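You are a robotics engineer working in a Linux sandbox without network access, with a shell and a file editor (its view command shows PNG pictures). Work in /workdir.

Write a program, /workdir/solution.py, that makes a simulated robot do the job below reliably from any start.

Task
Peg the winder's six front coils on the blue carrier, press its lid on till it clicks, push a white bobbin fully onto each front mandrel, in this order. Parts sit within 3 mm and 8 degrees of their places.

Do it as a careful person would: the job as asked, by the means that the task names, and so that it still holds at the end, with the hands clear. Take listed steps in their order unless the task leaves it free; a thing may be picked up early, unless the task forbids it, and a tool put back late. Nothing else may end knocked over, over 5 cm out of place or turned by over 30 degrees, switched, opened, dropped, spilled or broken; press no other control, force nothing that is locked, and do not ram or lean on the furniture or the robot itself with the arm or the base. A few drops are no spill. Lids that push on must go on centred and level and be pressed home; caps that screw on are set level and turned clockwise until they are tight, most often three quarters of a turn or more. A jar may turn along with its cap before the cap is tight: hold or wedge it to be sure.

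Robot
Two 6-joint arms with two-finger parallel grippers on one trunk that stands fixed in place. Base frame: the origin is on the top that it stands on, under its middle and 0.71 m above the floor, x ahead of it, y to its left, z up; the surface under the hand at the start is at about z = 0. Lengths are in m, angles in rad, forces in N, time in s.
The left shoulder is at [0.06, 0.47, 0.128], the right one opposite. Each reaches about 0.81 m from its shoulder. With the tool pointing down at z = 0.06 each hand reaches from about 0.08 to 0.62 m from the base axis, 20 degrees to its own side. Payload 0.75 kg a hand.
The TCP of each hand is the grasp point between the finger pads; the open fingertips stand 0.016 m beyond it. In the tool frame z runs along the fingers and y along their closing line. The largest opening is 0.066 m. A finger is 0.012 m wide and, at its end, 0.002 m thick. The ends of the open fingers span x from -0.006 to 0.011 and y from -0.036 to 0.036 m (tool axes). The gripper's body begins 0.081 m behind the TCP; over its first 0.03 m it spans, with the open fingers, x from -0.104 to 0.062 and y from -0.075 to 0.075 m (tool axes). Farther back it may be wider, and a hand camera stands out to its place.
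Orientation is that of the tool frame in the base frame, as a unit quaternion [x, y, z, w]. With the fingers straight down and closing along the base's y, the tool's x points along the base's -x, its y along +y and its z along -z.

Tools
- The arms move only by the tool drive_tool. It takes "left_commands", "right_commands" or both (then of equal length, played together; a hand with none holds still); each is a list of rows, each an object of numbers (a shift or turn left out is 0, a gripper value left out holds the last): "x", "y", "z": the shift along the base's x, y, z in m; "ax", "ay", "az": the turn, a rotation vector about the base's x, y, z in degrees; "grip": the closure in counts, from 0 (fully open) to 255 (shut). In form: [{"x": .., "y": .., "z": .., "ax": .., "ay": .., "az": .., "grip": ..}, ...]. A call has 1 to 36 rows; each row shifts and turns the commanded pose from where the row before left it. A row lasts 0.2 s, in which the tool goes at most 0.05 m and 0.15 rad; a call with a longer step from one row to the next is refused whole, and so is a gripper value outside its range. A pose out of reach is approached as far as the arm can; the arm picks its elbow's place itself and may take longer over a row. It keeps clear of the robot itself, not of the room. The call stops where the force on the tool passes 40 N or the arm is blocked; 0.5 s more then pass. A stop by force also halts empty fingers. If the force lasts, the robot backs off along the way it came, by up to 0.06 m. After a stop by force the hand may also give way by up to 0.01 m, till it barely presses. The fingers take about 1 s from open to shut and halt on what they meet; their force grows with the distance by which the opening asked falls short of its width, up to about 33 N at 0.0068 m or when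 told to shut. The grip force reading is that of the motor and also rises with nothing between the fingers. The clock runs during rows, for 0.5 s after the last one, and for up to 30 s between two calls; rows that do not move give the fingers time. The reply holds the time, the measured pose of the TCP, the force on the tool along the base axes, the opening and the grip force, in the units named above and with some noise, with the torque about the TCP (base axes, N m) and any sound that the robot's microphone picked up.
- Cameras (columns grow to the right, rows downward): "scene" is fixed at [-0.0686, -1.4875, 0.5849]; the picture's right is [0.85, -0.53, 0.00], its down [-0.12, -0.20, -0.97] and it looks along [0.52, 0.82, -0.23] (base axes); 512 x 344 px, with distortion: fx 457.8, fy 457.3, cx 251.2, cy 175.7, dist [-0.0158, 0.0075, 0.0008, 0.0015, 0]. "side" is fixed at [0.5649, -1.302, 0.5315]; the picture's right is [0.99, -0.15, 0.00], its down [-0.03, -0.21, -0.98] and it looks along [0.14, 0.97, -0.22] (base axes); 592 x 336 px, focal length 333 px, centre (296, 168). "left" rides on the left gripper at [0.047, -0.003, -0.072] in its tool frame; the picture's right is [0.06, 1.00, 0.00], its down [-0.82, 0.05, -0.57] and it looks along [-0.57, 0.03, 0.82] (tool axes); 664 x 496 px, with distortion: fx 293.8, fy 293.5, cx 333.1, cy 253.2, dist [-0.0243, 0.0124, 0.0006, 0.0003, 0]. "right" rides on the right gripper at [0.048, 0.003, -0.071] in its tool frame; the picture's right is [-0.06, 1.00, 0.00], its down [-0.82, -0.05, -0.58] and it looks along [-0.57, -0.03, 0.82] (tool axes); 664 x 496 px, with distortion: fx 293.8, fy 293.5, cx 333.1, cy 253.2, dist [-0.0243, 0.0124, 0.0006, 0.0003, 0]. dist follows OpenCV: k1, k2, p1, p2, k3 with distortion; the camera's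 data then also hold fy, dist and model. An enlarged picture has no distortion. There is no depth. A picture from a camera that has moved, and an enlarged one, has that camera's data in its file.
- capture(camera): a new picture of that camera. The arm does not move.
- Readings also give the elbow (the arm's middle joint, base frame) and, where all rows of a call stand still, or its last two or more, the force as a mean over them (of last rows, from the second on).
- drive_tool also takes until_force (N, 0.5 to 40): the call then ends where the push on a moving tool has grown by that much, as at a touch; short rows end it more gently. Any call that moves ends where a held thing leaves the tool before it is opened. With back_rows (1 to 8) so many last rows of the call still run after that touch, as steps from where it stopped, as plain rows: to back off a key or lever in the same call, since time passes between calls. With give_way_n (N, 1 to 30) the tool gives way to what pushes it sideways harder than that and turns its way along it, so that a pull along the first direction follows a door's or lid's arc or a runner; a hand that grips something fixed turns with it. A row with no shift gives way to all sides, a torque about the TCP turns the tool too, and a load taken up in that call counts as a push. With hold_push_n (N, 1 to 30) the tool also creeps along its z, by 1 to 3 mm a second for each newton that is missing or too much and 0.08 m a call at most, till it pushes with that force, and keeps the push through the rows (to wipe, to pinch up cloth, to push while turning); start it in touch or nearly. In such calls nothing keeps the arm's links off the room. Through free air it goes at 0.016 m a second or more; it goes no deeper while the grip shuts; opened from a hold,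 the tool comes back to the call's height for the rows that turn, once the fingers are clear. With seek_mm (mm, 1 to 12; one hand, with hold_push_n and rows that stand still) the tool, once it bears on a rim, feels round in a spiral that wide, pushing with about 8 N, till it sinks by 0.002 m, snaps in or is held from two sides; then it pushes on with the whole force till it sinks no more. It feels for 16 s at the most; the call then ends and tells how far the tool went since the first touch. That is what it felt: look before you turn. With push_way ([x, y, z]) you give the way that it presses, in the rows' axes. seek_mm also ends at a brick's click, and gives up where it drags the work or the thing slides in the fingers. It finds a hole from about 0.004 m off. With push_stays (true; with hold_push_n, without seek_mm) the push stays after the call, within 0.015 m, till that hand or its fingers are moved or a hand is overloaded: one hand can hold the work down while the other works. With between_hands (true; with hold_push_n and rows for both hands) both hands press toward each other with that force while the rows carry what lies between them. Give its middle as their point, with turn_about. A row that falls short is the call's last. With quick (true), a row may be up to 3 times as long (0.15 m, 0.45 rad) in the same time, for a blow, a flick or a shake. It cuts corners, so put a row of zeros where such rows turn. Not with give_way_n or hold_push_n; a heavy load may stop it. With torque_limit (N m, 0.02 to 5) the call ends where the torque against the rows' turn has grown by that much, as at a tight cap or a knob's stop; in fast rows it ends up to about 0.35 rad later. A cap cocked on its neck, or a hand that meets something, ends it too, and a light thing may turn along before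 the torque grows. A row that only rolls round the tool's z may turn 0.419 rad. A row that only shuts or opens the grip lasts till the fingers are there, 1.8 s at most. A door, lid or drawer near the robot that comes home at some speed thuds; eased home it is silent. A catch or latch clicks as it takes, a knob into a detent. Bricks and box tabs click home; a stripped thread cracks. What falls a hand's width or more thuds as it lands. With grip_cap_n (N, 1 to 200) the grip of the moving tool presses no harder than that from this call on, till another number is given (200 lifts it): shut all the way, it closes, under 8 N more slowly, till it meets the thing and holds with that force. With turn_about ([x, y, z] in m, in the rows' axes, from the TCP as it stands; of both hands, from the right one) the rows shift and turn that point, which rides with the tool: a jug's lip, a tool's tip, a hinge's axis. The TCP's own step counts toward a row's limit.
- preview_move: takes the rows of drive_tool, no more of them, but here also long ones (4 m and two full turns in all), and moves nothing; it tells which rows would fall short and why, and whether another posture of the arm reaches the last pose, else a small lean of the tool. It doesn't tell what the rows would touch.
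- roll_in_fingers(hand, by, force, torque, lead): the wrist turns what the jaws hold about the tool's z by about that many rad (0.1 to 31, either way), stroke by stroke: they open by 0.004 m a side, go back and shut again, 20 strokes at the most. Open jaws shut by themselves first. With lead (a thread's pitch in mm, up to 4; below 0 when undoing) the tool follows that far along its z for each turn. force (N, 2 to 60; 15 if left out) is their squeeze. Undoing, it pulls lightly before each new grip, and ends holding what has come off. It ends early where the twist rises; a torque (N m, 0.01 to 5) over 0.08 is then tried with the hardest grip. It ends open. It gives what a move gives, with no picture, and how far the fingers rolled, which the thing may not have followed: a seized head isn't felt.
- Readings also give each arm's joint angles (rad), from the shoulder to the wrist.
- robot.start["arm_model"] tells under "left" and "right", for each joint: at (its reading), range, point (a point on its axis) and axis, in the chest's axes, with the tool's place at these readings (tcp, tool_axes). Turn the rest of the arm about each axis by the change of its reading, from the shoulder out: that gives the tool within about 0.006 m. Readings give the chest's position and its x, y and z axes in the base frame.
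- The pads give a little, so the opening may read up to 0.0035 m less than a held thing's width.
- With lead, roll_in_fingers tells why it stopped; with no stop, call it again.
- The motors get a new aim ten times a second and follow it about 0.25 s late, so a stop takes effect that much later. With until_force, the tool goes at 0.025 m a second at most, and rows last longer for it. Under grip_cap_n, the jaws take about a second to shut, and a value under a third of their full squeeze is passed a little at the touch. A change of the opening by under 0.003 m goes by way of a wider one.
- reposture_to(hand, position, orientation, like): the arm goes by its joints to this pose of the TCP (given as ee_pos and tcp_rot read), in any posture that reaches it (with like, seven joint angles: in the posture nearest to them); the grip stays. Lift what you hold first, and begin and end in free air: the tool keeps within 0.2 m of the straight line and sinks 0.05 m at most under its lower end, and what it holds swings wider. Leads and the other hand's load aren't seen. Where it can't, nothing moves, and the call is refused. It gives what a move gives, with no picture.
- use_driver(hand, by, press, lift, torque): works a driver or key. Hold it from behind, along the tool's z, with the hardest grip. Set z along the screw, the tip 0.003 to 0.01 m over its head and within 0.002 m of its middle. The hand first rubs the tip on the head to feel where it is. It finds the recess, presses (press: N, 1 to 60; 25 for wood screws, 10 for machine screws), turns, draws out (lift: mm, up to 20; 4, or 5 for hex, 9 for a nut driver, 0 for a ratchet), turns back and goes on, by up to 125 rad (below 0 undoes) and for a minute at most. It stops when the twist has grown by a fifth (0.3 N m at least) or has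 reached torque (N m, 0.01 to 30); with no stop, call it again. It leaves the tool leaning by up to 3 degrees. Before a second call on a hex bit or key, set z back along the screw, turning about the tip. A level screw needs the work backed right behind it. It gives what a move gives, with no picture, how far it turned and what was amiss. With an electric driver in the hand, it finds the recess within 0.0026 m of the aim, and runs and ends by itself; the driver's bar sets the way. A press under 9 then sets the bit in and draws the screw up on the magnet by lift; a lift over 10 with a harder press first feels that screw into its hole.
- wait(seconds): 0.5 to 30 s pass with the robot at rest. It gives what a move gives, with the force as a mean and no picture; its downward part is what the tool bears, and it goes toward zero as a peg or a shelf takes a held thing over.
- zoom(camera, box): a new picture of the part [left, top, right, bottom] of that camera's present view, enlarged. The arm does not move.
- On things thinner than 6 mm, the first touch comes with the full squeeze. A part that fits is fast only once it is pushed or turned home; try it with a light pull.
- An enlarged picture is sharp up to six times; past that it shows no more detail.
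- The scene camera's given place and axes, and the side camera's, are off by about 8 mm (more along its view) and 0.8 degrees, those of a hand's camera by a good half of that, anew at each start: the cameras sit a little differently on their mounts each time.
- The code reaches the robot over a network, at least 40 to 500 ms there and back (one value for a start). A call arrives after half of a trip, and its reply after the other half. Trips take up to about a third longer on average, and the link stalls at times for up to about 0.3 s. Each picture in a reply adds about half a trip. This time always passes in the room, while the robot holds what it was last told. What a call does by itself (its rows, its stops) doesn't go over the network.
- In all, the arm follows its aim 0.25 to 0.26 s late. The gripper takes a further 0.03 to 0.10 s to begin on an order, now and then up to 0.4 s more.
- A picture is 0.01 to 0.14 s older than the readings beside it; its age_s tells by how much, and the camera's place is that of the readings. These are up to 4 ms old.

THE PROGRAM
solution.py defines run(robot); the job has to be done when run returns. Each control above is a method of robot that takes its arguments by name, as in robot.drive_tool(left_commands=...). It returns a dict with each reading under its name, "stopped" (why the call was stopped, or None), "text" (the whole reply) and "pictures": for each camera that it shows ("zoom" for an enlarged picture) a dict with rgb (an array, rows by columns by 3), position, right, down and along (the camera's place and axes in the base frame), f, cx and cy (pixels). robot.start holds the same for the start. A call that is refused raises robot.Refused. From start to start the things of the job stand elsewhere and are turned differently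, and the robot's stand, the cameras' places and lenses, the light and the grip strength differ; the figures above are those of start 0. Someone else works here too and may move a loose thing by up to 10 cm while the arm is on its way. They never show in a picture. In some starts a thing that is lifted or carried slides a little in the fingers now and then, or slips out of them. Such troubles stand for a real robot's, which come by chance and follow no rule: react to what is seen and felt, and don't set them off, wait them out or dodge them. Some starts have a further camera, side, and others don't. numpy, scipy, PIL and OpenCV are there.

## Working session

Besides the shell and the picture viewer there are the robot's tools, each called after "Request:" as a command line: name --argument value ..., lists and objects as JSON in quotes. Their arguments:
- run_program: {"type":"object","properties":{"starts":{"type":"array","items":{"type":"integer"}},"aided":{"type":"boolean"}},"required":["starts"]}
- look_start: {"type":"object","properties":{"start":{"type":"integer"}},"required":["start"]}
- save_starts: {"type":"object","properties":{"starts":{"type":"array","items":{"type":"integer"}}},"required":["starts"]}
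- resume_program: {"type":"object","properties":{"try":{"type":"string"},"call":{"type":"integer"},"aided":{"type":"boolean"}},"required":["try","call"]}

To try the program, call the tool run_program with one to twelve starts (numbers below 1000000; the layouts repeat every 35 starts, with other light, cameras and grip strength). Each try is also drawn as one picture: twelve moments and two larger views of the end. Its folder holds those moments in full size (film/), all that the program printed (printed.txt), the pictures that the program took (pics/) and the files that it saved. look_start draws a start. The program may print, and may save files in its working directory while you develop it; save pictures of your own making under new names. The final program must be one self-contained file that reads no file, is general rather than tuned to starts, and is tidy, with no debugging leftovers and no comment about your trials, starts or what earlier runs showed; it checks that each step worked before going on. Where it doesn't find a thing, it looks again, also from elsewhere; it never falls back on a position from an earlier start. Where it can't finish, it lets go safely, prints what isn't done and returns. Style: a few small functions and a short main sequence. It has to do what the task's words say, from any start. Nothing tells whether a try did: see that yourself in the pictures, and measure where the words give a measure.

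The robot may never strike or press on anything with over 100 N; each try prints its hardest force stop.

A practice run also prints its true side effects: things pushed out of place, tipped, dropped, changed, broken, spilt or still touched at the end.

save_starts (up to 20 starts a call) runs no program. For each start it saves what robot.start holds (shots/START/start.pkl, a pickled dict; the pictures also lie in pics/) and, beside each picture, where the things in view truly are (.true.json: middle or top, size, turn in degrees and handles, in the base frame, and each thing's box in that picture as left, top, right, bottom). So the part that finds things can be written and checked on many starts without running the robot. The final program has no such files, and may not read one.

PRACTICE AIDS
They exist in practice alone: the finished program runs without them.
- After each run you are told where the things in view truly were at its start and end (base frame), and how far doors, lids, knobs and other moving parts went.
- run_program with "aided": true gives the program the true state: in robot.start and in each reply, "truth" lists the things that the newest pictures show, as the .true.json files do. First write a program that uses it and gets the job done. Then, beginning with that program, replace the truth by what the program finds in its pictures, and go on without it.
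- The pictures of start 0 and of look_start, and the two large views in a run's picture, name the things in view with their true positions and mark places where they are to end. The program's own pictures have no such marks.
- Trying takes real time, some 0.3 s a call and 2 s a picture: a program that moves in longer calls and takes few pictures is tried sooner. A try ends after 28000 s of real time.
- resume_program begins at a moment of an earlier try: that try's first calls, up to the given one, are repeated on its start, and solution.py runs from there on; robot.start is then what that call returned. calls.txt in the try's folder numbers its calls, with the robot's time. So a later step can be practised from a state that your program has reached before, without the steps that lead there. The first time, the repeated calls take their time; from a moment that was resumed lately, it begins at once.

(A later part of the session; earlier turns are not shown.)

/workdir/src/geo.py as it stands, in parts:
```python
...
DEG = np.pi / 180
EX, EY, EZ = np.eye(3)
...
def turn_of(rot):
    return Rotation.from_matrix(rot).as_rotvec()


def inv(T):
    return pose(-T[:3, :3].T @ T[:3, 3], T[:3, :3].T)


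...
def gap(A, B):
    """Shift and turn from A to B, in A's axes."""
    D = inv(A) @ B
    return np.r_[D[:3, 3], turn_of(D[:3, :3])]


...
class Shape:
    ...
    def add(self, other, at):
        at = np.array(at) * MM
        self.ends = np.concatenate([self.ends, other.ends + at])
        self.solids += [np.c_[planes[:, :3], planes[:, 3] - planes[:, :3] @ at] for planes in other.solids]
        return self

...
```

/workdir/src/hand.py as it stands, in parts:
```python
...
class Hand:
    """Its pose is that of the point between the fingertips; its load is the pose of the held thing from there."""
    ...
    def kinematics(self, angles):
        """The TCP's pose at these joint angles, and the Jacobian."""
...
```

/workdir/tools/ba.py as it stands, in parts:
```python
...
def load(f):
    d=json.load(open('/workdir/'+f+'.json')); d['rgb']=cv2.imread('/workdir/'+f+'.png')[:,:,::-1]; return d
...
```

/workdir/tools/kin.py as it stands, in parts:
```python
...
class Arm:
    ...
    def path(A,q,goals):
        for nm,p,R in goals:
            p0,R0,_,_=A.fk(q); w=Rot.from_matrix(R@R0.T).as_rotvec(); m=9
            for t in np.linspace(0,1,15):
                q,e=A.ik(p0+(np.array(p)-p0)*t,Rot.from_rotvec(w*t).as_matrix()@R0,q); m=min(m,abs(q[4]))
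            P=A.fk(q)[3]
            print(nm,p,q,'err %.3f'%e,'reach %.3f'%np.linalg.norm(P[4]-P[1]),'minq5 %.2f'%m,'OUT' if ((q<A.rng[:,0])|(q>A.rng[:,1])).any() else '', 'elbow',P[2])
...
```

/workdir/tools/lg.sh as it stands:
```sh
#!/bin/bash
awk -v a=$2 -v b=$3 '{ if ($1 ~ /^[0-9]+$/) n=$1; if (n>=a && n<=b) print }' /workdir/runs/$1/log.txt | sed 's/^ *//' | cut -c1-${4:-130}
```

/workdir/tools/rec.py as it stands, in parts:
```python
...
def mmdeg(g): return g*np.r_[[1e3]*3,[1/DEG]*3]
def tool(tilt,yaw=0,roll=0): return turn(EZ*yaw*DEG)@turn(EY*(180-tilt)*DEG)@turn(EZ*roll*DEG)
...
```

View /tmp/m.jpg

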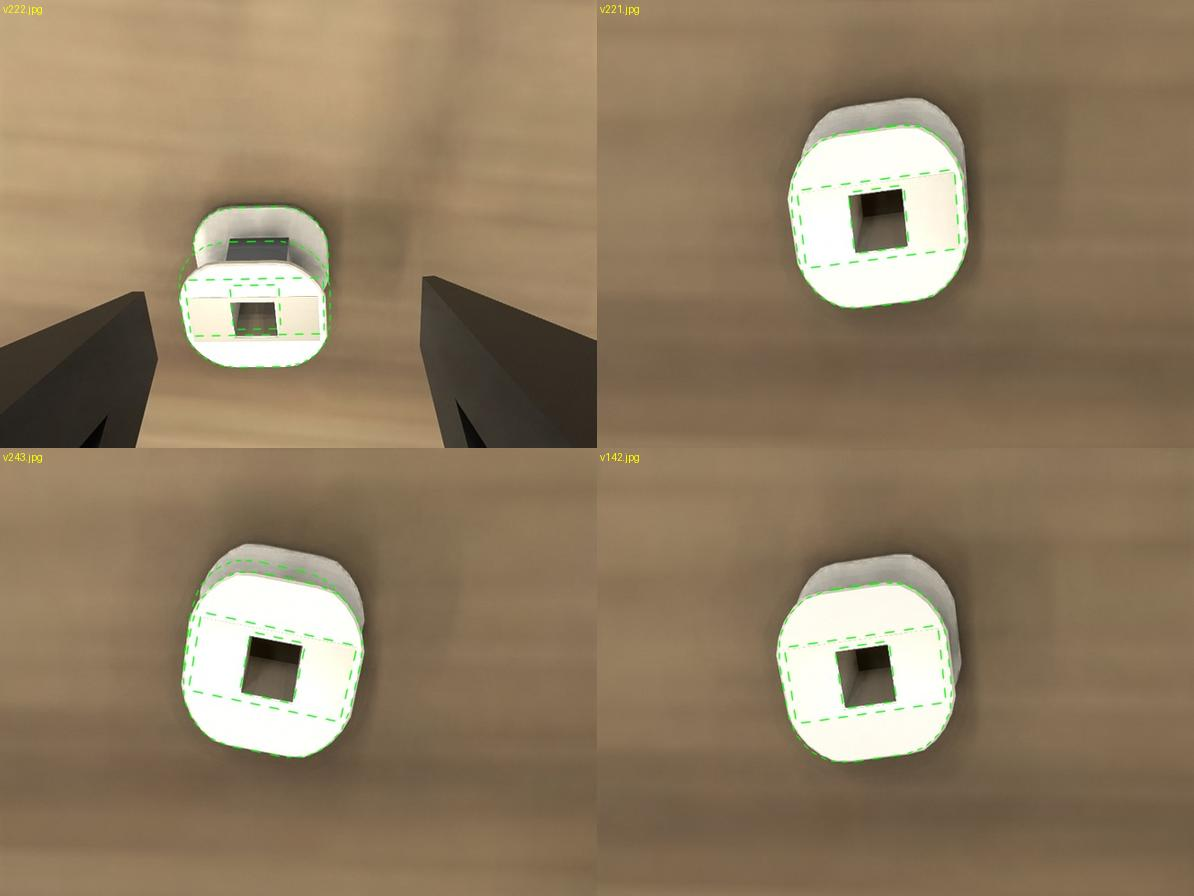

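```bash
cd /workdir; cat > tools/leans.py <<'E'
import sys,glob,pickle; sys.path[:0]=['/workdir/src','/workdir/tools']
from rec import *
from hand import *
out={}
for no in sys.argv[1:]:
  for d in sorted(glob.glob(f'/workdir/runs/{no}_start*')):
    try: L=pickle.load(open(d+'/log.pkl','rb'))
    except Exception: continue
    rows=[]
    for e in L['log']:
        if 'found' not in e or e['tag'] in('regard_load',): continue
        h=e['hand']; r=e['r']
        R=Rotation.from_quat(r[h+'_tcp_rot']).as_matrix()
        P=e['camera']@inv(e['eye']); rel=inv(P)@e['found']
        rows.append(dict(h=h,R=R,pos=np.array(r[h+'_ee_pos']),q=np.array(r[h+'_joint angles']),rel=rel,P=P,found=e['found'],guess=e['guess'],kind=e['kind_'],tag=e['tag'],share=e['share'],n=e['n'],view=e['view'],eye=e['eye']))
    out[d.split('/')[-1]]=dict(rows=rows,model=L['start']['arm_model'])
pickle.dump(out,open('/tmp/leans.pkl','wb'))
E
python tools/leans.py 029 030 031
cat > /tmp/a.py <<'E'
import sys,pickle; sys.path[:0]=['/workdir/src','/workdir/tools']
from rec import *
D=pickle.load(open('/tmp/leans.pkl','rb'))
for k,v in D.items():
  for h in('left','right'):
    g={}
    for r in v['rows']:
        if r['h']!=h or r['share']<.72: continue
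        ahead=r['found'][0,2]>.8
        if ahead:
            if r['tag'] not in('grab','part_on') or r['share']<.8: continue
            E=turn_of(r['R'].T@tool(90)@r['rel'][:3,:3].T)/DEG; key='st'
        else:
            E=np.cross(r['rel'][:3,2],r['R'].T@-EZ)/DEG
            key={'carrier':'car','lid':'lid','coil':'bob'}[r['kind']]+('F' if r['tag']=='pick_out' else 'N')
            if key[:3]=='bob' and r['found'][1,3]>-.2: continue
        g.setdefault(key,[]).append(E)
    f=lambda a:' '.join('%4.1f'%x for x in a)
    print(k[1:3],k[9:].ljust(3),h[0],' | '.join('%s %s'%(n,f(np.median(g[n],0)[:3 if n=='st' else 2])) if n in g else ' '*14 for n in('st','carF','carN','lidF','lidN','bobF','bobN')))
E
python /tmp/a.py
```

```text
29 10  l st -3.2 -3.0  2.1 | carF -3.4  1.8 | carN -3.2  2.2 |                |                |                |               
29 10  r st -1.7 -1.3 -0.1 | carF -1.0 -1.3 | carN -1.0 -0.8 | lidF -0.1 -3.6 | lidN -0.1 -4.4 | bobF  0.6 -1.5 | bobN -0.0 -2.1
29 11  l st  3.3 -2.4 -1.0 | carF -0.4 -1.4 | carN -0.2 -1.6 |                |                |                |               
29 11  r st -1.2 -3.6 -0.0 | carF  0.6 -1.5 | carN  0.4 -2.5 | lidF -1.2 -1.8 | lidN  0.6 -4.2 | bobF  2.3 -1.1 | bobN  2.4 -1.6
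29 12  l st -0.1  0.7  0.1 | carF  1.5  1.0 | carN  1.9  1.4 |                |                |                |               
29 12  r st -2.3 -0.9  2.4 | carF -0.9 -0.7 | carN -0.7 -0.7 | lidF  0.3 -4.3 | lidN  0.3 -4.5 | bobF  1.2 -1.0 | bobN  0.5 -1.7
29 19  l st -2.9 -3.4 -1.8 | carF -2.8  1.5 | carN -3.3  0.8 |                |                |                |               
29 19  r st  2.9 -1.8  1.4 | carF  1.5  2.0 | carN  1.4  1.4 | lidF  0.8 -0.9 | lidN  1.0 -1.0 | bobF -0.0  2.0 | bobN -1.0  1.4
29 31  l st -1.0  0.3 -2.5 | carF  0.7  2.2 | carN  1.3  1.5 |                |                |                |               
29 31  r st  5.2  0.5 -2.2 | carF  0.1  4.3 | carN -0.0  3.9 | lidF  0.0  1.1 | lidN -1.5 -1.1 | bobF -3.3  2.5 | bobN -3.6  1.3
29 7   l st -0.9 -1.5 -0.0 | carF  0.4  1.1 | carN -0.1  0.3 |                |                |                |               
29 7   r st -2.8 -0.4 -3.0 | carF -1.0 -1.2 | carN -1.1 -1.6 | lidF  0.9 -2.9 | lidN -0.1 -4.5 | bobF  0.8 -2.3 | bobN -0.3 -2.5
29 8   l st -3.8 -2.1  3.0 | carF -2.1  2.9 | carN -1.8  2.2 |                |                |                |               
29 8   r st  0.1 -1.5  3.0 |                | carN  0.1  0.3 | lidF -0.5 -3.1 | lidN -0.0 -3.3 | bobF  0.6  0.2 | bobN  0.7 -0.3
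29 9   l st  2.0 -3.9  1.0 | carF -2.1 -2.0 | carN -3.0 -2.2 |                |                |                |               
29 9   r st  3.3  1.3 -0.2 | carF -0.2  4.0 | carN  0.0  3.6 | lidF -1.3  0.8 | lidN -0.2  0.3 | bobF -3.2  2.5 | bobN -2.2  2.1
30 11  l st  3.2 -2.7 -0.9 | carF -0.4 -1.5 | carN  0.3 -2.0 |                |                |                |               
30 11  r st -1.2 -3.6 -0.2 | carF  0.8 -1.5 | carN  0.6 -2.2 | lidF  3.5 -1.7 | lidN  1.3 -4.3 | bobF  2.2 -1.0 | bobN  2.3 -1.7
30 13  l st  0.2 -1.4  2.1 | carF  0.2  0.3 | carN -0.0 -0.1 |                |                |                |               
30 13  r st  3.5  2.7 -1.0 | carF -1.4  3.9 | carN -0.9  3.8 | lidF -0.8  1.8 | lidN -1.2 -0.2 | bobF -3.8  1.1 | bobN -4.1 -0.4
30 14  l st -1.1 -0.6 -1.1 | carF  0.4  2.5 | carN  0.5  1.5 |                |                |                |               
30 14  r st  0.2 -3.5 -2.3 | carF  1.4 -0.2 | carN  1.4 -0.3 | lidF  0.6 -1.5 | lidN  1.6 -2.8 | bobF  1.8  0.9 | bobN  2.0  0.4
30 16  l st -2.1 -0.2 -1.1 |                | carN  1.1  2.6 |                |                |                |               
30 16  r st  3.0  1.6 -1.2 | carF -0.1  3.4 | carN -0.8  3.1 | lidF  0.6  1.1 | lidN  0.0  0.2 | bobF -2.6  1.2 | bobN -2.5  0.9
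30 17  l st -3.5 -0.1  0.3 | carF -0.9  3.5 | carN -0.9  3.7 |                |                |                |               
30 17  r st  0.5  2.0  1.1 | carF -1.6  1.7 | carN -2.1  1.7 | lidF -0.7 -1.6 | lidN -1.3 -2.0 | bobF -2.5 -1.1 | bobN -2.4 -1.3
30 18  l st -1.3 -1.5 -4.4 | carF  0.1  0.8 | carN  0.0  0.9 |                |                |                |               
30 18  r st  0.7 -1.0  1.5 | carF -0.3  1.0 | carN -0.5  0.7 | lidF -1.2 -2.8 | lidN -0.4 -2.9 | bobF  0.4  0.2 | bobN  0.6 -0.5
30 20  l st -1.2  0.1 -0.9 |                | carN  0.7  2.1 |                |                |                |               
30 20  r st -0.1  0.2 -1.8 |                | carN -1.4  0.2 | lidF  0.3 -2.8 | lidN -0.0 -2.6 | bobF -0.7 -0.9 | bobN -0.6 -1.4
30 21  l st  2.2 -0.3 -0.0 |                | carN  2.0 -1.0 |                |                |                |               
30 21  r st  3.0 -1.7  2.1 | carF  1.7  2.1 | carN  1.5  1.7 | lidF  0.5 -0.8 | lidN  0.8 -1.0 | bobF  0.2  2.4 | bobN -0.3  1.8
30 22  l st -0.9  1.3 -3.7 | carF  1.3  2.8 | carN  1.5  2.2 |                |                |                |               
30 22  r st  3.7  3.5  2.7 | carF -2.2  4.4 | carN -3.6  3.8 | lidF -0.3  1.2 | lidN -1.3  1.2 | bobF -5.1  1.1 |               
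30 23  l st -0.5 -3.1 -1.0 | carF -2.1 -1.0 | carN -1.6 -1.6 |                |                |                |               
30 23  r st -2.2 -2.8 -1.4 | carF  1.0 -2.0 | carN  1.0 -2.2 | lidF  1.2 -2.6 | lidN  1.3 -4.5 | bobF  2.0 -1.2 | bobN  1.8 -1.5
30 24  l st -0.4 -1.4  0.4 | carF -1.3  1.0 | carN -0.9 -0.3 |                |                |                |               
30 24  r st -2.6 -0.3  1.0 | carF -1.5 -0.7 | carN -1.8 -1.2 | lidF  0.1 -2.2 | lidN -1.7 -3.9 | bobF -0.5 -2.6 | bobN  0.7 -3.0
30 34  l st -2.0  1.5  1.5 |                | carN  2.3  3.8 |                |                |                |               
30 34  r st -4.2 -1.2 -2.7 |                | carN -1.9 -2.8 | lidF  0.4 -2.2 | lidN -1.0 -1.6 | bobF  1.4 -2.6 | bobN  2.1 -2.2
31 13  l st  0.4 -1.6  2.4 | carF -0.2  0.6 | carN -0.0  0.7 |                |                |                |               
31 13  r st  3.9  1.9 -0.9 | carF -1.1  3.4 | carN -1.2  3.6 | lidF  0.4  0.4 | lidN  0.4 -0.2 | bobF -4.3  0.9 | bobN -4.1 -0.2
31 21  l st  2.3 -0.0  0.0 |                | carN  2.4 -0.4 |                |                |                |               
31 21  r st  2.8 -2.0  2.2 | carF  1.4  1.7 | carN  1.5  2.0 | lidF  0.4 -1.0 | lidN  1.1 -0.8 | bobF  0.2  2.4 | bobN -0.5  1.5
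31 22  l st -0.9  1.0 -3.7 | carF  1.4  2.5 | carN  1.6  2.4 |                |                |                |               
31 22  r st  3.7  2.7  2.9 | carF -2.0  4.6 | carN -3.3  4.3 | lidF  0.1  1.2 | lidN -1.1  1.1 | bobF -5.0  0.7 | bobN -4.3 -1.1
31 25  l st  0.7 -3.4  0.1 | carF -1.7 -0.1 | carN -2.2 -0.7 |                |                |                |               
31 25  r st  1.3 -2.0  0.3 | carF  1.6  0.7 | carN  1.5  1.2 | lidF  0.8 -1.4 | lidN  1.1 -1.9 | bobF  0.7  2.1 | bobN -0.3  2.4
31 26  l st -0.3 -1.4  1.2 | carF -0.1  0.5 | carN  0.6  0.6 |                |                |                |               
31 26  r st  1.8  0.1 -0.2 |                | carN -0.2  2.7 | lidF -1.0 -0.5 | lidN -0.5 -1.3 | bobF -1.4  0.2 | bobN -1.3  1.1
31 27  l st -5.2  1.2 -0.9 |                | carN  0.5  5.4 |                |                |                |               
31 27  r st  3.7  1.8  1.1 | carF -1.2  3.5 | carN -2.0  4.1 | lidF -1.6  2.0 | lidN -1.3  0.8 | bobF -3.7  0.8 | bobN -3.3  1.4
31 28  l st -0.2 -1.9 -3.3 | carF -0.8  0.0 | carN -0.6 -0.1 |                |                |                |               
31 28  r st  0.7 -0.0  2.1 | carF  0.3  1.1 | carN  0.3  0.6 | lidF -0.5 -0.4 | lidN -0.5 -1.9 | bobF -0.9  0.2 | bobN -0.8 -0.4
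31 29  l st  1.9 -3.2  2.3 | carF -2.1 -1.0 | carN -1.4 -1.5 |                |                |                |               
31 29  r st -4.1 -7.1 -2.6 | carF  3.5 -5.6 | carN  4.4 -5.4 | lidF  0.1  0.2 | lidN  2.4 -3.1 | bobF -1.9 -1.1 | bobN  6.2 -3.8
31 30  l st  2.3 -1.2  0.8 | carF  1.3 -0.6 | carN  0.6 -0.6 |                |                |                |               
31 30  r st  0.8  2.2 -2.5 | carF -1.5  1.8 | carN -2.7  2.9 | lidF -0.2 -1.5 | lidN -1.1 -2.0 | bobF -2.9 -0.4 | bobN -2.5 -0.5
31 32  l st -4.4  1.2 -5.6 | carF -0.3  4.9 | carN  0.6  4.7 |                |                |                |               
31 32  r st -3.1 -5.3  0.6 | carF  2.0 -3.5 | carN  2.9 -2.9 | lidF  0.2 -1.8 | lidN  2.4 -4.7 | bobF  4.6 -0.9 | bobN  4.2 -1.3
31 33  l st -2.8  0.9 -0.1 | carF  0.5  3.9 | carN  0.9  3.6 |                |                |                |               
31 33  r st -2.9 -5.0 -0.3 | carF  2.0 -2.7 | carN  2.1 -3.5 | lidF  0.1 -2.4 | lidN  1.7 -4.4 | bobF  4.4 -1.4 | bobN  3.8 -0.1
31 34  l st -2.1  1.3  1.5 |                | carN  1.2  2.5 |                |                |                |               
31 34  r st -4.3 -1.2 -2.9 |                | carN -1.7 -2.2 | lidF  1.4 -2.4 | lidN  1.2 -3.9 | bobF  1.3 -2.9 | bobN  2.2 -2.1
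```

```bash
cd /workdir; cat > /tmp/b.py <<'E'
import sys,pickle; sys.path[:0]=['/workdir/src','/workdir/tools']
from rec import *
import hand as H
from types import SimpleNamespace as NS
D=pickle.load(open('/tmp/leans.pkl','rb'))
data=[]
for k,v in D.items():
  for h in('left','right'):
    me=NS(model=v['model'][h]); obs=[]
    for r in v['rows']:
        if r['h']!=h or r['share']<.72: continue
        ahead=r['found'][0,2]>.8
        J=H.Hand.kinematics(me,r['q'][H.JOINTS])[1]
        if ahead:
            if r['tag'] not in('grab','part_on','find_stations') or r['share']<.8: continue
            E=turn_of(tool(90)@r['rel'][:3,:3].T@r['R'].T)/DEG; key='st'+('F' if r['tag']=='find_stations' else 'N'); m=3
        else:
            E=np.cross(r['R']@r['rel'][:3,2],-EZ)/DEG; m=2
            key={'carrier':'car','lid':'lid','coil':'bob'}[r['kind']]+('F' if r['tag']=='pick_out' else 'N')
            if key[:3]=='bob' and r['found'][1,3]>-.2: key='swp'+key[3]
            if r['tag']=='peg_coil' and r['kind']=='coil': continue
        obs.append((key,np.c_[J[3:],r['R']][:m],E[:m]))
    data.append((k,h,obs))
pickle.dump(data,open('/tmp/obs.pkl','wb'))
X=[];res={}
for k,h,obs in data:
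    A=np.vstack([o[1] for o in obs]); b=np.hstack([o[2] for o in obs])
    x=np.linalg.solve(A.T@A/4+np.diag(1/np.r_[[2.5]*6,[1]*3]**2),A.T@b/4); X.append(x)
    for o in obs: res.setdefault(o[0],[]).append((o[2]-o[1]@x)[:2])
X=np.array(X); print('mean',X.mean(0),'std',X.std(0))
for k,v in res.items(): print(k,len(v),np.mean(v,0),np.std(v,0))
for sig,nz in (np.r_[[2.5]*6,[1]*3],1.5),(np.r_[[2.5]*6,[1e-3]*3],1.5),(np.r_[1,1,1,3,3,2,[1e-3]*3],1.5),(np.r_[1,1,1,3,3,2,[1e-3]*3],3):
  res={};raw={}
  for k,h,obs in data:
    N=np.diag(1/sig**2); g=np.zeros(9); seen=set()
    for key,A,b in obs:
        if key not in seen:
            res.setdefault(key,[]).append((b-A@np.linalg.solve(N,g))[:2]); raw.setdefault(key,[]).append(b[:2]); 
        seen.add(key)
        N+=A.T@A/nz**2; g+=A.T@b/nz**2
  print(sig,nz)
  for k,v in res.items(): print('  ',k,len(v),'pred rms',np.sqrt(np.mean(np.square(v),0)),'mean',np.mean(v,0),'max %.1f'%np.linalg.norm(v,axis=1).max(),' raw',np.sqrt(np.mean(np.square(raw[k]),0)),'max %.1f'%np.linalg.norm(raw[k],axis=1).max())
E
python /tmp/b.py
```

```text
mean [ 0.1 -0.2 -0.2  0.2  0.8 -0.2  0.  -0.2 -0. ] std [1.1 0.3 0.3 2.1 1.4 1.3 0.3 0.4 0.2]
stF 117 [-0.   0.3] [0.2 0.8]
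carF 126 [-0.1  0.8] [0.4 0.5]
stN 475 [ 0.  -0.2] [0.2 0.5]
carN 223 [0.  0.6] [0.6 0.7]
swpF 56 [-0.2 -0.2] [0.5 0.4]
swpN 73 [-0.  -0.3] [0.5 0.7]
lidF 69 [-0.1 -0.8] [1.8 2.1]
lidN 66 [ 0.  -1.9] [0.9 1. ]
bobF 201 [0.2 0.1] [1.3 0.6]
bobN 178 [-0.1 -0.1] [0.7 0.5]
[2.5 2.5 2.5 2.5 2.5 2.5 1.  1.  1. ] 1.5
   stF 64 pred rms [1.9 2. ] mean [-0.2 -0.2] max 5.0  raw [1.9 2. ] max 5.0
   carF 52 pred rms [1.2 1.9] mean [-0.   1.5] max 4.2  raw [1.5 2.6] max 6.3
   stN 64 pred rms [0.4 1.3] mean [-0.1 -0.4] max 7.3  raw [2.  2.4] max 8.9
   carN 64 pred rms [1.1 1.6] mean [-0.  1.] max 3.9  raw [1.8 2.6] max 7.1
   swpF 33 pred rms [0.7 0.6] mean [-0.3 -0.4] max 3.8  raw [1.8 2.3] max 8.2
   swpN 38 pred rms [0.5 0.8] mean [ 0.1 -0.5] max 4.3  raw [1.6 2.4] max 9.2
   lidF 32 pred rms [1.7 1.6] mean [ 0.  -0.6] max 3.8  raw [1.6 2.1] max 5.0
   lidN 32 pred rms [1.5 1.8] mean [ 0.3 -1.4] max 4.3  raw [1.7 2.7] max 5.1
   bobF 32 pred rms [1.  0.8] mean [0.2 0.2] max 3.3  raw [3.  1.6] max 7.7
   bobN 31 pred rms [0.9 0.7] mean [0.  0.1] max 3.1  raw [2.8 1.7] max 7.3
[2.5 2.5 2.5 2.5 2.5 2.5 0.  0.  0. ] 1.5
   stF 64 pred rms [1.9 2. ] mean [-0.2 -0.2] max 5.0  raw [1.9 2. ] max 5.0
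   carF 52 pred rms [1.3 1.9] mean [-0.1  1.4] max 4.5  raw [1.5 2.6] max 6.3
   stN 64 pred rms [0.4 1.3] mean [-0.1 -0.4] max 7.4  raw [2.  2.4] max 8.9
   carN 64 pred rms [1.  1.5] mean [-0.1  1. ] max 3.8  raw [1.8 2.6] max 7.1
   swpF 33 pred rms [0.7 0.6] mean [-0.4 -0.5] max 4.0  raw [1.8 2.3] max 8.2
   swpN 38 pred rms [0.6 0.9] mean [-0.  -0.5] max 5.1  raw [1.6 2.4] max 9.2
   lidF 32 pred rms [1.7 1.6] mean [ 0.1 -0.6] max 3.7  raw [1.6 2.1] max 5.0
   lidN 32 pred rms [1.4 1.8] mean [ 0.2 -1.5] max 3.9  raw [1.7 2.7] max 5.1
   bobF 32 pred rms [1.  0.8] mean [0.4 0.1] max 3.4  raw [3.  1.6] max 7.7
   bobN 31 pred rms [1.1 0.8] mean [ 0.3 -0.1] max 3.4  raw [2.8 1.7] max 7.3
[1. 1. 1. 3. 3. 2. 0. 0. 0.] 1.5
   stF 64 pred rms [1.9 2. ] mean [-0.2 -0.2] max 5.0  raw [1.9 2. ] max 5.0
   carF 52 pred rms [1.  1.7] mean [-0.1  1.3] max 4.0  raw [1.5 2.6] max 6.3
   stN 64 pred rms [0.5 1.2] mean [-0.1 -0.4] max 7.0  raw [2.  2.4] max 8.9
   carN 64 pred rms [1.  1.3] mean [-0.   0.9] max 3.3  raw [1.8 2.6] max 7.1
   swpF 33 pred rms [0.8 0.6] mean [-0.4 -0.4] max 3.9  raw [1.8 2.3] max 8.2
   swpN 38 pred rms [0.6 0.8] mean [-0.1 -0.4] max 4.9  raw [1.6 2.4] max 9.2
   lidF 32 pred rms [1.6 1.7] mean [ 0.1 -0.6] max 3.6  raw [1.6 2.1] max 5.0
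   lidN 32 pred rms [1.3 1.8] mean [ 0.3 -1.5] max 3.8  raw [1.7 2.7] max 5.1
   bobF 32 pred rms [1.  0.8] mean [0.4 0.1] max 3.2  raw [3.  1.6] max 7.7
   bobN 31 pred rms [1.  0.8] mean [ 0.3 -0.1] max 3.3  raw [2.8 1.7] max 7.3
[1. 1. 1. 3. 3. 2. 0. 0. 0.] 3
   stF 64 pred rms [1.9 2. ] mean [-0.2 -0.2] max 5.0  raw [1.9 2. ] max 5.0
   carF 52 pred rms [0.9 1.6] mean [-0.   1.2] max 3.5  raw [1.5 2.6] max 6.3
   stN 64 pred rms [1.  1.4] mean [-0.2 -0.4] max 7.4  raw [2.  2.4] max 8.9
   carN 64 pred rms [1.1 1.4] mean [0.1 0.9] max 3.5  raw [1.8 2.6] max 7.1
   swpF 33 pred rms [0.8 0.5] mean [-0.4 -0.2] max 3.8  raw [1.8 2.3] max 8.2
   swpN 38 pred rms [0.6 0.7] mean [-0.1 -0.3] max 4.8  raw [1.6 2.4] max 9.2
   lidF 32 pred rms [1.5 1.4] mean [ 0.  -0.5] max 3.5  raw [1.6 2.1] max 5.0
   lidN 32 pred rms [1.3 1.9] mean [ 0.3 -1.6] max 4.1  raw [1.7 2.7] max 5.1
   bobF 32 pred rms [1.  0.8] mean [0.4 0. ] max 3.2  raw [3.  1.6] max 7.7
   bobN 31 pred rms [1.  0.8] mean [ 0.3 -0.2] max 3.2  raw [2.8 1.7] max 7.3
```

```bash
cd /workdir; tools/lg.sh 031_start13 283 305 110; echo; tools/lg.sh 031_start13 620 632 110; echo; tools/lg.sh 031_start34 10 28 110; echo; tools/lg.sh 031_start29 334 347 110; grep -h "limit" runs/031_start28/log.txt | cut -c1-200
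```

```text
283 lift r t 449.6 [ 105.3 -203.1   67.1] F [-0.2  0.  -3.1] w 42.9 32.8  
284 lift r t 451.1 [ 105.9 -201.1  124.7] F [-0.1  0.  -2.4] w 42.9 32.5  
look v058 lid sh 0.89 [ 2.8 -0.4  1.1  0.1  2.1 -0.5] at [ 100.1 -201.6  119.6]
load [  3.3  -0.6 -10.3   0.3   2.   -0.7]
286 close_lid r t 454.4 [210.6   5.2 133.1] F [-1.5 -5.4 -1.6] w 42.9 32.8  
287 close_lid r t 455.4 [217.1   4.3 120.3] F [0.1 0.9 0.8] w 42.9 32.9  
look v059 lid sh 0.86 [-0.   0.1  0.1  0.1  0.1  0.1] at [211.7   3.7 113.8]
load [  3.2  -0.6 -10.3   0.4   2.1  -0.6]
look v060 carrier sh 0.68 [-3.8 -1.4 -0.3  1.2 -3.  -0.8] at [214.    1.3  30.7]
290 close_lid r t 458.8 [214.4   3.4  75.1] F [-1.   0.6  0.2] w 42.9 32.6  
look v061 lid sh 0.88 [-0.1  0.1  0.   0.1  0.2  0. ] at [210.1   3.   68.8]
load [  3.2  -0.5 -10.2   0.5   2.3  -0.5]
look v062 carrier sh 0.62 [ 1.4  1.5 -0.9  0.9 -0.5 -0.5] at [209.    4.5  31.7]
293 approach r t 462.5 [214.4   5.1  68.1] F [-0.4  0.3  0.8] w 42.9 33.2  
294 approach r t 464.5 [214.    5.5  68.1] F [-0.2  0.3  0.8] w 42.9 33.1  
approach 2 calls, miss [-0.7 -0.1 -0.2  0.1 -0.   0. ]
295 close_lid r t 466.1 [215.1   6.1  65.6] F [ 0.3 -0.1  5.2] w 42.9 32.8  
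296 slide r t 467.3 [215.7   6.7  64.4] F [ 0.2 -0.8  5.3] w 42.9 32.4  
297 slide r t 469.0 [218.8   5.1  58.4] F [ 2.  -0.6 14.7] w 42.9 32.5  
298 slide r t 470.2 [218.7   5.   58.4] F [ 0.  -1.2 16. ] w 42.9 32.8  
299 slide r t 471.4 [218.7   5.   58.4] F [-0.1  0.1 18.9] w 42.9 32.8  
300 slide r t 472.5 [218.7   5.   58.3] F [ 1.9 -0.1 22.3] w 42.9 32.7  
301 slide r t 473.7 [218.7   5.1  58.3] F [ 0.5 -0.3 25.1] w 42.9 32.0  
302 slide r t 474.8 [218.8   5.4  58.3] F [ 0.2 -1.  26.2] w 42.9 32.6  
303 slide r t 476.6 [218.9   5.4  58.4] F [-0.6 -1.6  6.8] w 42.9 32.5  
slide -> 0.0073
!! TROUBLE at 303 in close_lid : the lid did not click | 
304  r t 477.5 [218.8   5.3  58.4] F [-0.6 -1.6  6.9] w 42.9 32.7  
305  r t 479.5 [211.6   7.4  94.5] F [ 0.4 -0.4 -2.1] w 42.9 32.8  
> close_lid r call 305
> park_lid r call 305
> take r lid call 305
look v063 lid sh 0.92 [ 0.8  0.1 -3.5 -1.3  2.  -0.5] at [206.5   6.8  92.3]
load [  3.9  -0.4 -13.8  -0.8   4.3  -1. ]
> put_down r call 306

620 lift r t 938.0 [148.2 -78.2  41.9] F [ 0.6 -1.5 -2. ] w 23.0 33.1  
621 lift r t 939.3 [148.6 -76.1 100.3] F [-0.4 -0.9 -1.6] w 23.0 33.1  
look v130 coil sh 0.82 [ 0.9 -0.5  0.5  0.3  1.4  0.6] at [144.7 -76.6  99.5]
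load [  2.5   0.2 -14.    0.2   1.6   0.4]
> mount_bobbin r call 622
623 face r t 944.8 [ 306.4 -403.5  265.9] F [-0.8  0.4  1.6] w 23.0 33.3  
look v131 coil sh 0.81 [-0.7 -0.3  1.1  0.4 -1.1 -0.1] at [ 308.3 -401.9  261.9]
load [  1.9  -0.1 -12.8   0.6   0.5   0.3]
625 mount_bobbin r t 946.5 [ 350.3 -406.4  256.4] F [-1.1  0.1 -1.5] w 23.0 33.9  
look v132 mandrel sh 0.53 [ 3.  -4.4 -1.3  0.1 -0.2  0.3] at [ 384.2 -407.7  230. ]
!! TROUBLE at 626 in mount_bobbin : the mandrel was not seen where it was expected | 
627  r t 948.1 [ 351.  -405.   257.3] F [-2.5  0.2 -1.4] w 23.0 32.8  
628  r t 950.2 [ 310.2 -405.7  262.5] F [2.4 0.  1.2] w 23.0 32.9  
> fit_bobbin r call 628
> take r bobbin call 628
look v133 coil sh 0.84 [-0.2  0.  -0.1 -0.9 -0.1 -0.4] at [ 311.8 -404.7  258.5]
load [  1.7  -0.1 -13.   -0.3   0.5  -0.1]
> mount_bobbin r call 629
630 face r t 952.1 [ 305.2 -405.5  256.6] F [ 2.4  1.3 -0.2] w 23.0 32.6  
look v134 coil sh 0.83 [-0.  -0.   0.1  1.2 -0.   0.5] at [ 306.9 -404.4  252.2]
load [  1.7  -0.1 -12.9   0.9   0.4   0.4]
632 mount_bobbin r t 953.9 [ 352.  -404.5  257.9] F [-1.4  0.9 -2.1] w 23.0 33.5  
look v135 mandrel sh 0.65 [-1.9 -4.6  0.7  0.5 -0.4 -0.1] at [ 386.3 -407.8  234.9]
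> enter r call 633

11 face r t 18.4 [ 304.6 -391.4  250.7] F [-1.3  0.9 -2. ] w 45.3 0.0  
look v005 coil sh 0.80 [ 0.4  0.9 -2.  -0.3  0.1  0.2] at [ 394.2 -391.9  222.9]
look v006 coil sh 0.03 [-8.3  6.8 10.4  0.  -0.7  2.1] at [ 404.6 -485.5  231.3]
> park_lid r call 13
> take r lid call 13
> find r lid call 13
14 hover r t 22.7 [237.8 -92.2 163.4] F [-2.  -3.1 -1. ] w 45.3 0.1  
sightings [(237, -93)]
look v007 lid sh 0.86 [-2.8 -0.1  4.9  2.1  4.2  0.7] at [238.9 -96.   42.1]
tray 0.302
lean 20
> grab r lid call 17
18 grab r t 26.7 [240.3 -87.9  87.9] F [0.2 0.8 0.9] w 53.1 0.0  
look v008 lid sh 0.14 [ 11.7 -18.8  -2.7  -0.7  -0.6   9.9] at [223.4 -97.6  45.6]
!! TROUBLE at 19 in grab : the lid was not seen where it was expected | 
20  r t 28.0 [240.1 -88.3  87.3] F [-0.8  0.9  0.9] w 53.1 0.1  
21  r t 29.8 [234.6 -74.4 124. ] F [-1.2 -5.5 -1.5] w 53.1 0.0  
> park_lid r call 21
> take r lid call 21
> find r lid call 21
22 hover r t 32.9 [235.5 -88.2 169.4] F [1.9 4.8 0.3] w 53.1 0.1  
sightings []
24 hover r t 34.6 [163.7 -88.  255.9] F [-0.1 -1.2 -1.8] w 53.1 0.0  
sightings [(143, -98)]
look v009 lid sh 0.92 [-1.8 -1.3  4.3 -1.3  2.2 -0.4] at [ 142.4 -100.5   42.7]
tray 0.288
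27 hover r t 36.7 [ 143.3 -110.   169.1] F [2.  4.3 0.7] w 53.1 0.0  
sightings [(147, -97)]
look v010 lid sh 0.84 [-1.1  0.5  5.3  2.2 -2.   0.8] at [148.7 -98.5  41.7]
tray 0.290
lean 0
> grab r lid call 30

334 close_lid r t 492.7 [188.9  10.6  75.7] F [ 0.4 -0.4  0.2] w 43.1 22.0  
look v085 lid sh 0.98 [-0.1  0.9  0.1  0.1  0.   0.1] at [194.4  11.2  71.7]
load [ -9.5   0.1 -11.4   0.3   3.2   1.8]
look v086 carrier sh 0.69 [-0.9 -0.6 -1.5 -1.1  1.8  0.9] at [196.4  10.2  36.1]
337 approach r t 496.2 [191.8   8.7  69.8] F [-0.4  0.8 -0.1] w 43.1 21.7  
approach 1 calls, miss [ 0.1  0.2  0.4 -0.6  0.1 -0.1]
338 close_lid r t 497.9 [191.4   9.   65.8] F [-0.6  1.5  3.8] w 43.1 21.9  
339 slide r t 499.0 [191.5   8.6  65.2] F [-1.4 -0.1  3.5] w 43.1 21.8  
340 slide r t 500.7 [191.5   9.3  62.6] F [-0.1  1.2 16.8] w 43.1 21.5  
341 slide r t 501.8 [191.5   9.4  62.5] F [-0.4 -0.1 18. ] w 43.1 21.8  
342 slide r t 502.9 [191.6   9.6  62.3] F [-1.   0.  18.3] w 43.1 21.2  
343 slide r t 504.1 [191.6   9.9  62.1] F [-1.6 -0.4 20.9] w 43.1 22.0  
344 slide r t 505.3 [191.6  10.   61.9] F [-2.2 -1.1 24. ] w 43.1 21.7  
345 slide r t 506.4 [191.7  10.1  61.8] F [-0.5 -1.6 27.4] w 43.1 21.7  
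346 slide r t 508.2 [191.9   9.9  62.6] F [-0.8 -1.3  5.9] w 43.1 22.0  
slide -> 0.0040
!! TROUBLE at 346 in close_lid : the lid did not click | 
347  r t 509.2 [191.8  10.   62.7] F [-1.   0.6  5.6] w 43.1 22.1  
442 slide l t 693.2 [388.8 -24.1 227.1] F [-0.5  1.6  0.6] w 23.2 32.5 stopped in row 2 (left hand): the force on the tool passed its limit at 40 N (the readings 
```

```bash
cd /workdir; cat > tools/lids.py <<'E'
import sys,glob,pickle; sys.path[:0]=['/workdir/src','/workdir/tools']
from rec import *
for no in sys.argv[1:]:
  for d in sorted(glob.glob(f'/workdir/runs/{no}_start*')):
    try: L=pickle.load(open(d+'/log.pkl','rb'))['log']
    except Exception: continue
    i=0
    while i<len(L):
        e=L[i]
        if e['tag']=='close_lid' and e.get('kind_')=='carrier' and L[i+1]['tag']=='approach':
            car=e['found']; load=e['load']; out=[]; j=i+1
            while L[j]['tag']=='approach': j+=1
            p0=np.array(L[j-1]['r']['right_ee_pos'])*1e3
            while L[j]['tag'] in('close_lid','slide') and L[j]['kind']=='move' and len(out)<12:
                r=L[j]['r']; p=np.array(r['right_ee_pos'])*1e3-p0
                out.append('%.1f/%d%s'%(-p[2],r['right_wrist_force'][2],'*' if 'snap' in r['text'] else '')); 
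                if 'snap' in r['text'] or L[j]['tag']=='slide': last=p
                if 'snap' in r['text']: break
                j+=1
            print(d[-11:].ljust(12),'sh%.2f'%e['share'],mmdeg(gap(np.eye(4),load))[[0,3,4]],last[:2],' '.join(out))
            i=j
        i+=1
E
python tools/lids.py 029 030 031
```

```text
029_start10  sh0.66 [0.1 1.2 1.5] [ 0.6 -0.4] 5.8/0 6.5/4 11.6/12*
029_start11  sh0.78 [-0.6 -0.2 -0.4] [ 0.7 -0.9] 6.6/1 7.6/4 10.3/13*
029_start12  sh0.67 [-0.2  1.3  1. ] [-0.1 -0.3] 4.9/3 5.3/6 9.4/13 9.5/15 9.7/17*
029_start19  sh0.73 [ 1.8 -0.3 -1.3] [ 0.1 -0.3] 5.6/0 7.6/0 11.0/13*
029_start31  sh0.69 [ 3.8 -1.  -0.7] [ 1.  -0.1] 5.3/3 6.7/3 8.5/16 9.1/18*
/029_start7  sh0.73 [ 2.1  1.6 -1.2] [ 0.  -0.4] 5.6/1 5.7/3 8.6/15*
/029_start8  sh0.64 [-0.6 -0.6  1.2] [ 2.3 -0.5] 5.2/4 5.4/5 9.3/15 9.4/16 10.3/19*
/029_start9  sh0.62 [ 3.8  1.5 -2.2] [ 1.2 -0.9] 3.8/1 4.3/4 8.1/15 9.1/17*
030_start11  sh0.71 [ 0.8  0.6 -0.5] [ 1.1 -0.1] 5.9/0 7.2/2 9.4/14 10.0/16*
030_start13  sh0.68 [4.8 2.4 2.4] [ 1.8 -1.6] 3.0/5 4.0/6 10.6/14 10.7/17 11.7/19*
030_start14  sh0.72 [-1.8  0.5 -0.8] [0.7 1.4] 1.9/1 3.9/3 5.8/15 6.8/16*
030_start16  sh0.74 [ 2.4  1.5 -1.3] [0.7 0.1] 5.6/3 5.7/4 8.5/17*
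030_start17  sh0.67 [ 1.8  1.3 -1.1] [-0.1 -0.5] 6.3/1 8.1/5 10.6/16*
030_start18  sh0.71 [ 1.2 -0.1 -1.4] [ 2.3 -1.5] 5.4/1 5.7/4 11.9/14 12.8/16*
030_start20  sh0.66 [ 1.   1.2 -1.1] [ 0.1 -0.1] 6.7/2 7.0/4 8.9/16*
030_start21  sh0.76 [ 1.7 -1.2 -1. ] [ 2.3 -0.3] 5.3/2 7.7/3 10.7/14*
030_start22  sh0.59 [ 3.5  1.  -0.5] [-0.1 -0.3] 5.7/0 8.0/2 11.0/14*
030_start23  sh0.70 [ 0.9 -0.3 -0.1] [-0.7  1. ] 5.4/1 6.2/3 9.3/16*
030_start24  sh0.77 [ 0.7  1.1 -0.1] [0.2 0.5] 4.8/1 5.7/5 7.4/15 7.9/18*
030_start34  sh0.60 [-0.6  0.7 -0. ] [0.9 0.4] 5.5/2 7.9/2 10.0/13 10.1/16 11.0/17*
031_start13  sh0.62 [3.2 0.5 2.3] [ 4.9 -0.1] 2.5/5 3.7/5 9.7/14 9.7/16 9.7/18 9.8/22 9.8/25 9.8/26 9.7/6
031_start13  sh0.68 [ 3.8  1.1 -0.7] [ 0.4 -0.6] 5.4/0 7.9/0 10.5/13*
031_start21  sh0.71 [ 2.1 -0.3 -1. ] [ 0.2 -0.4] 6.1/2 7.7/5 9.3/16*
031_start22  sh0.60 [ 1.8  1.1 -1.1] [1.  0.8] 6.2/1 7.6/4 10.3/14*
031_start25  sh0.66 [ 1.4 -1.8 -1.2] [-0.1 -0.1] 5.9/0 7.1/1 10.1/15*
031_start26  sh0.60 [ 2.6 -0.9 -1.2] [-0.6 -0.4] 5.3/1 7.5/2 10.0/13*
031_start27  sh0.67 [ 2.9  1.8 -0.7] [-0.4 -0.7] 6.1/0 8.0/1 9.5/15 10.4/17*
031_start28  sh0.73 [ 2.3  0.2 -1.1] [ 0.3 -0.1] 4.8/1 5.8/5 7.9/16*
031_start29  sh0.69 [-9.5  0.3  3.2] [0.1 1.2] 4.0/3 4.6/3 7.2/16 7.3/18 7.5/18 7.7/20 7.9/24 8.0/27 7.2/5
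031_start29  sh0.71 [-8.3 -4.5  3.1] [1.5 0.5] 3.7/0 4.9/2 8.2/12 8.9/14 9.7/18*
031_start30  sh0.65 [ 3.6  1.2 -1.1] [ 0.3 -1. ] 5.7/2 6.4/3 8.5/16*
031_start32  sh0.66 [-1.1  0.4 -0.3] [ 1.3 -0.1] 6.0/1 7.0/5 9.1/16*
031_start33  sh0.57 [-2.1 -0.5 -0.8] [ 1.  -0.3] 6.1/0 6.9/2 9.1/14 9.8/17*
031_start34  sh0.60 [ 1.6  1.9 -0.9] [-0.1 -0.5] 4.5/2 6.6/4 8.4/15 8.5/16 10.0/17*
```

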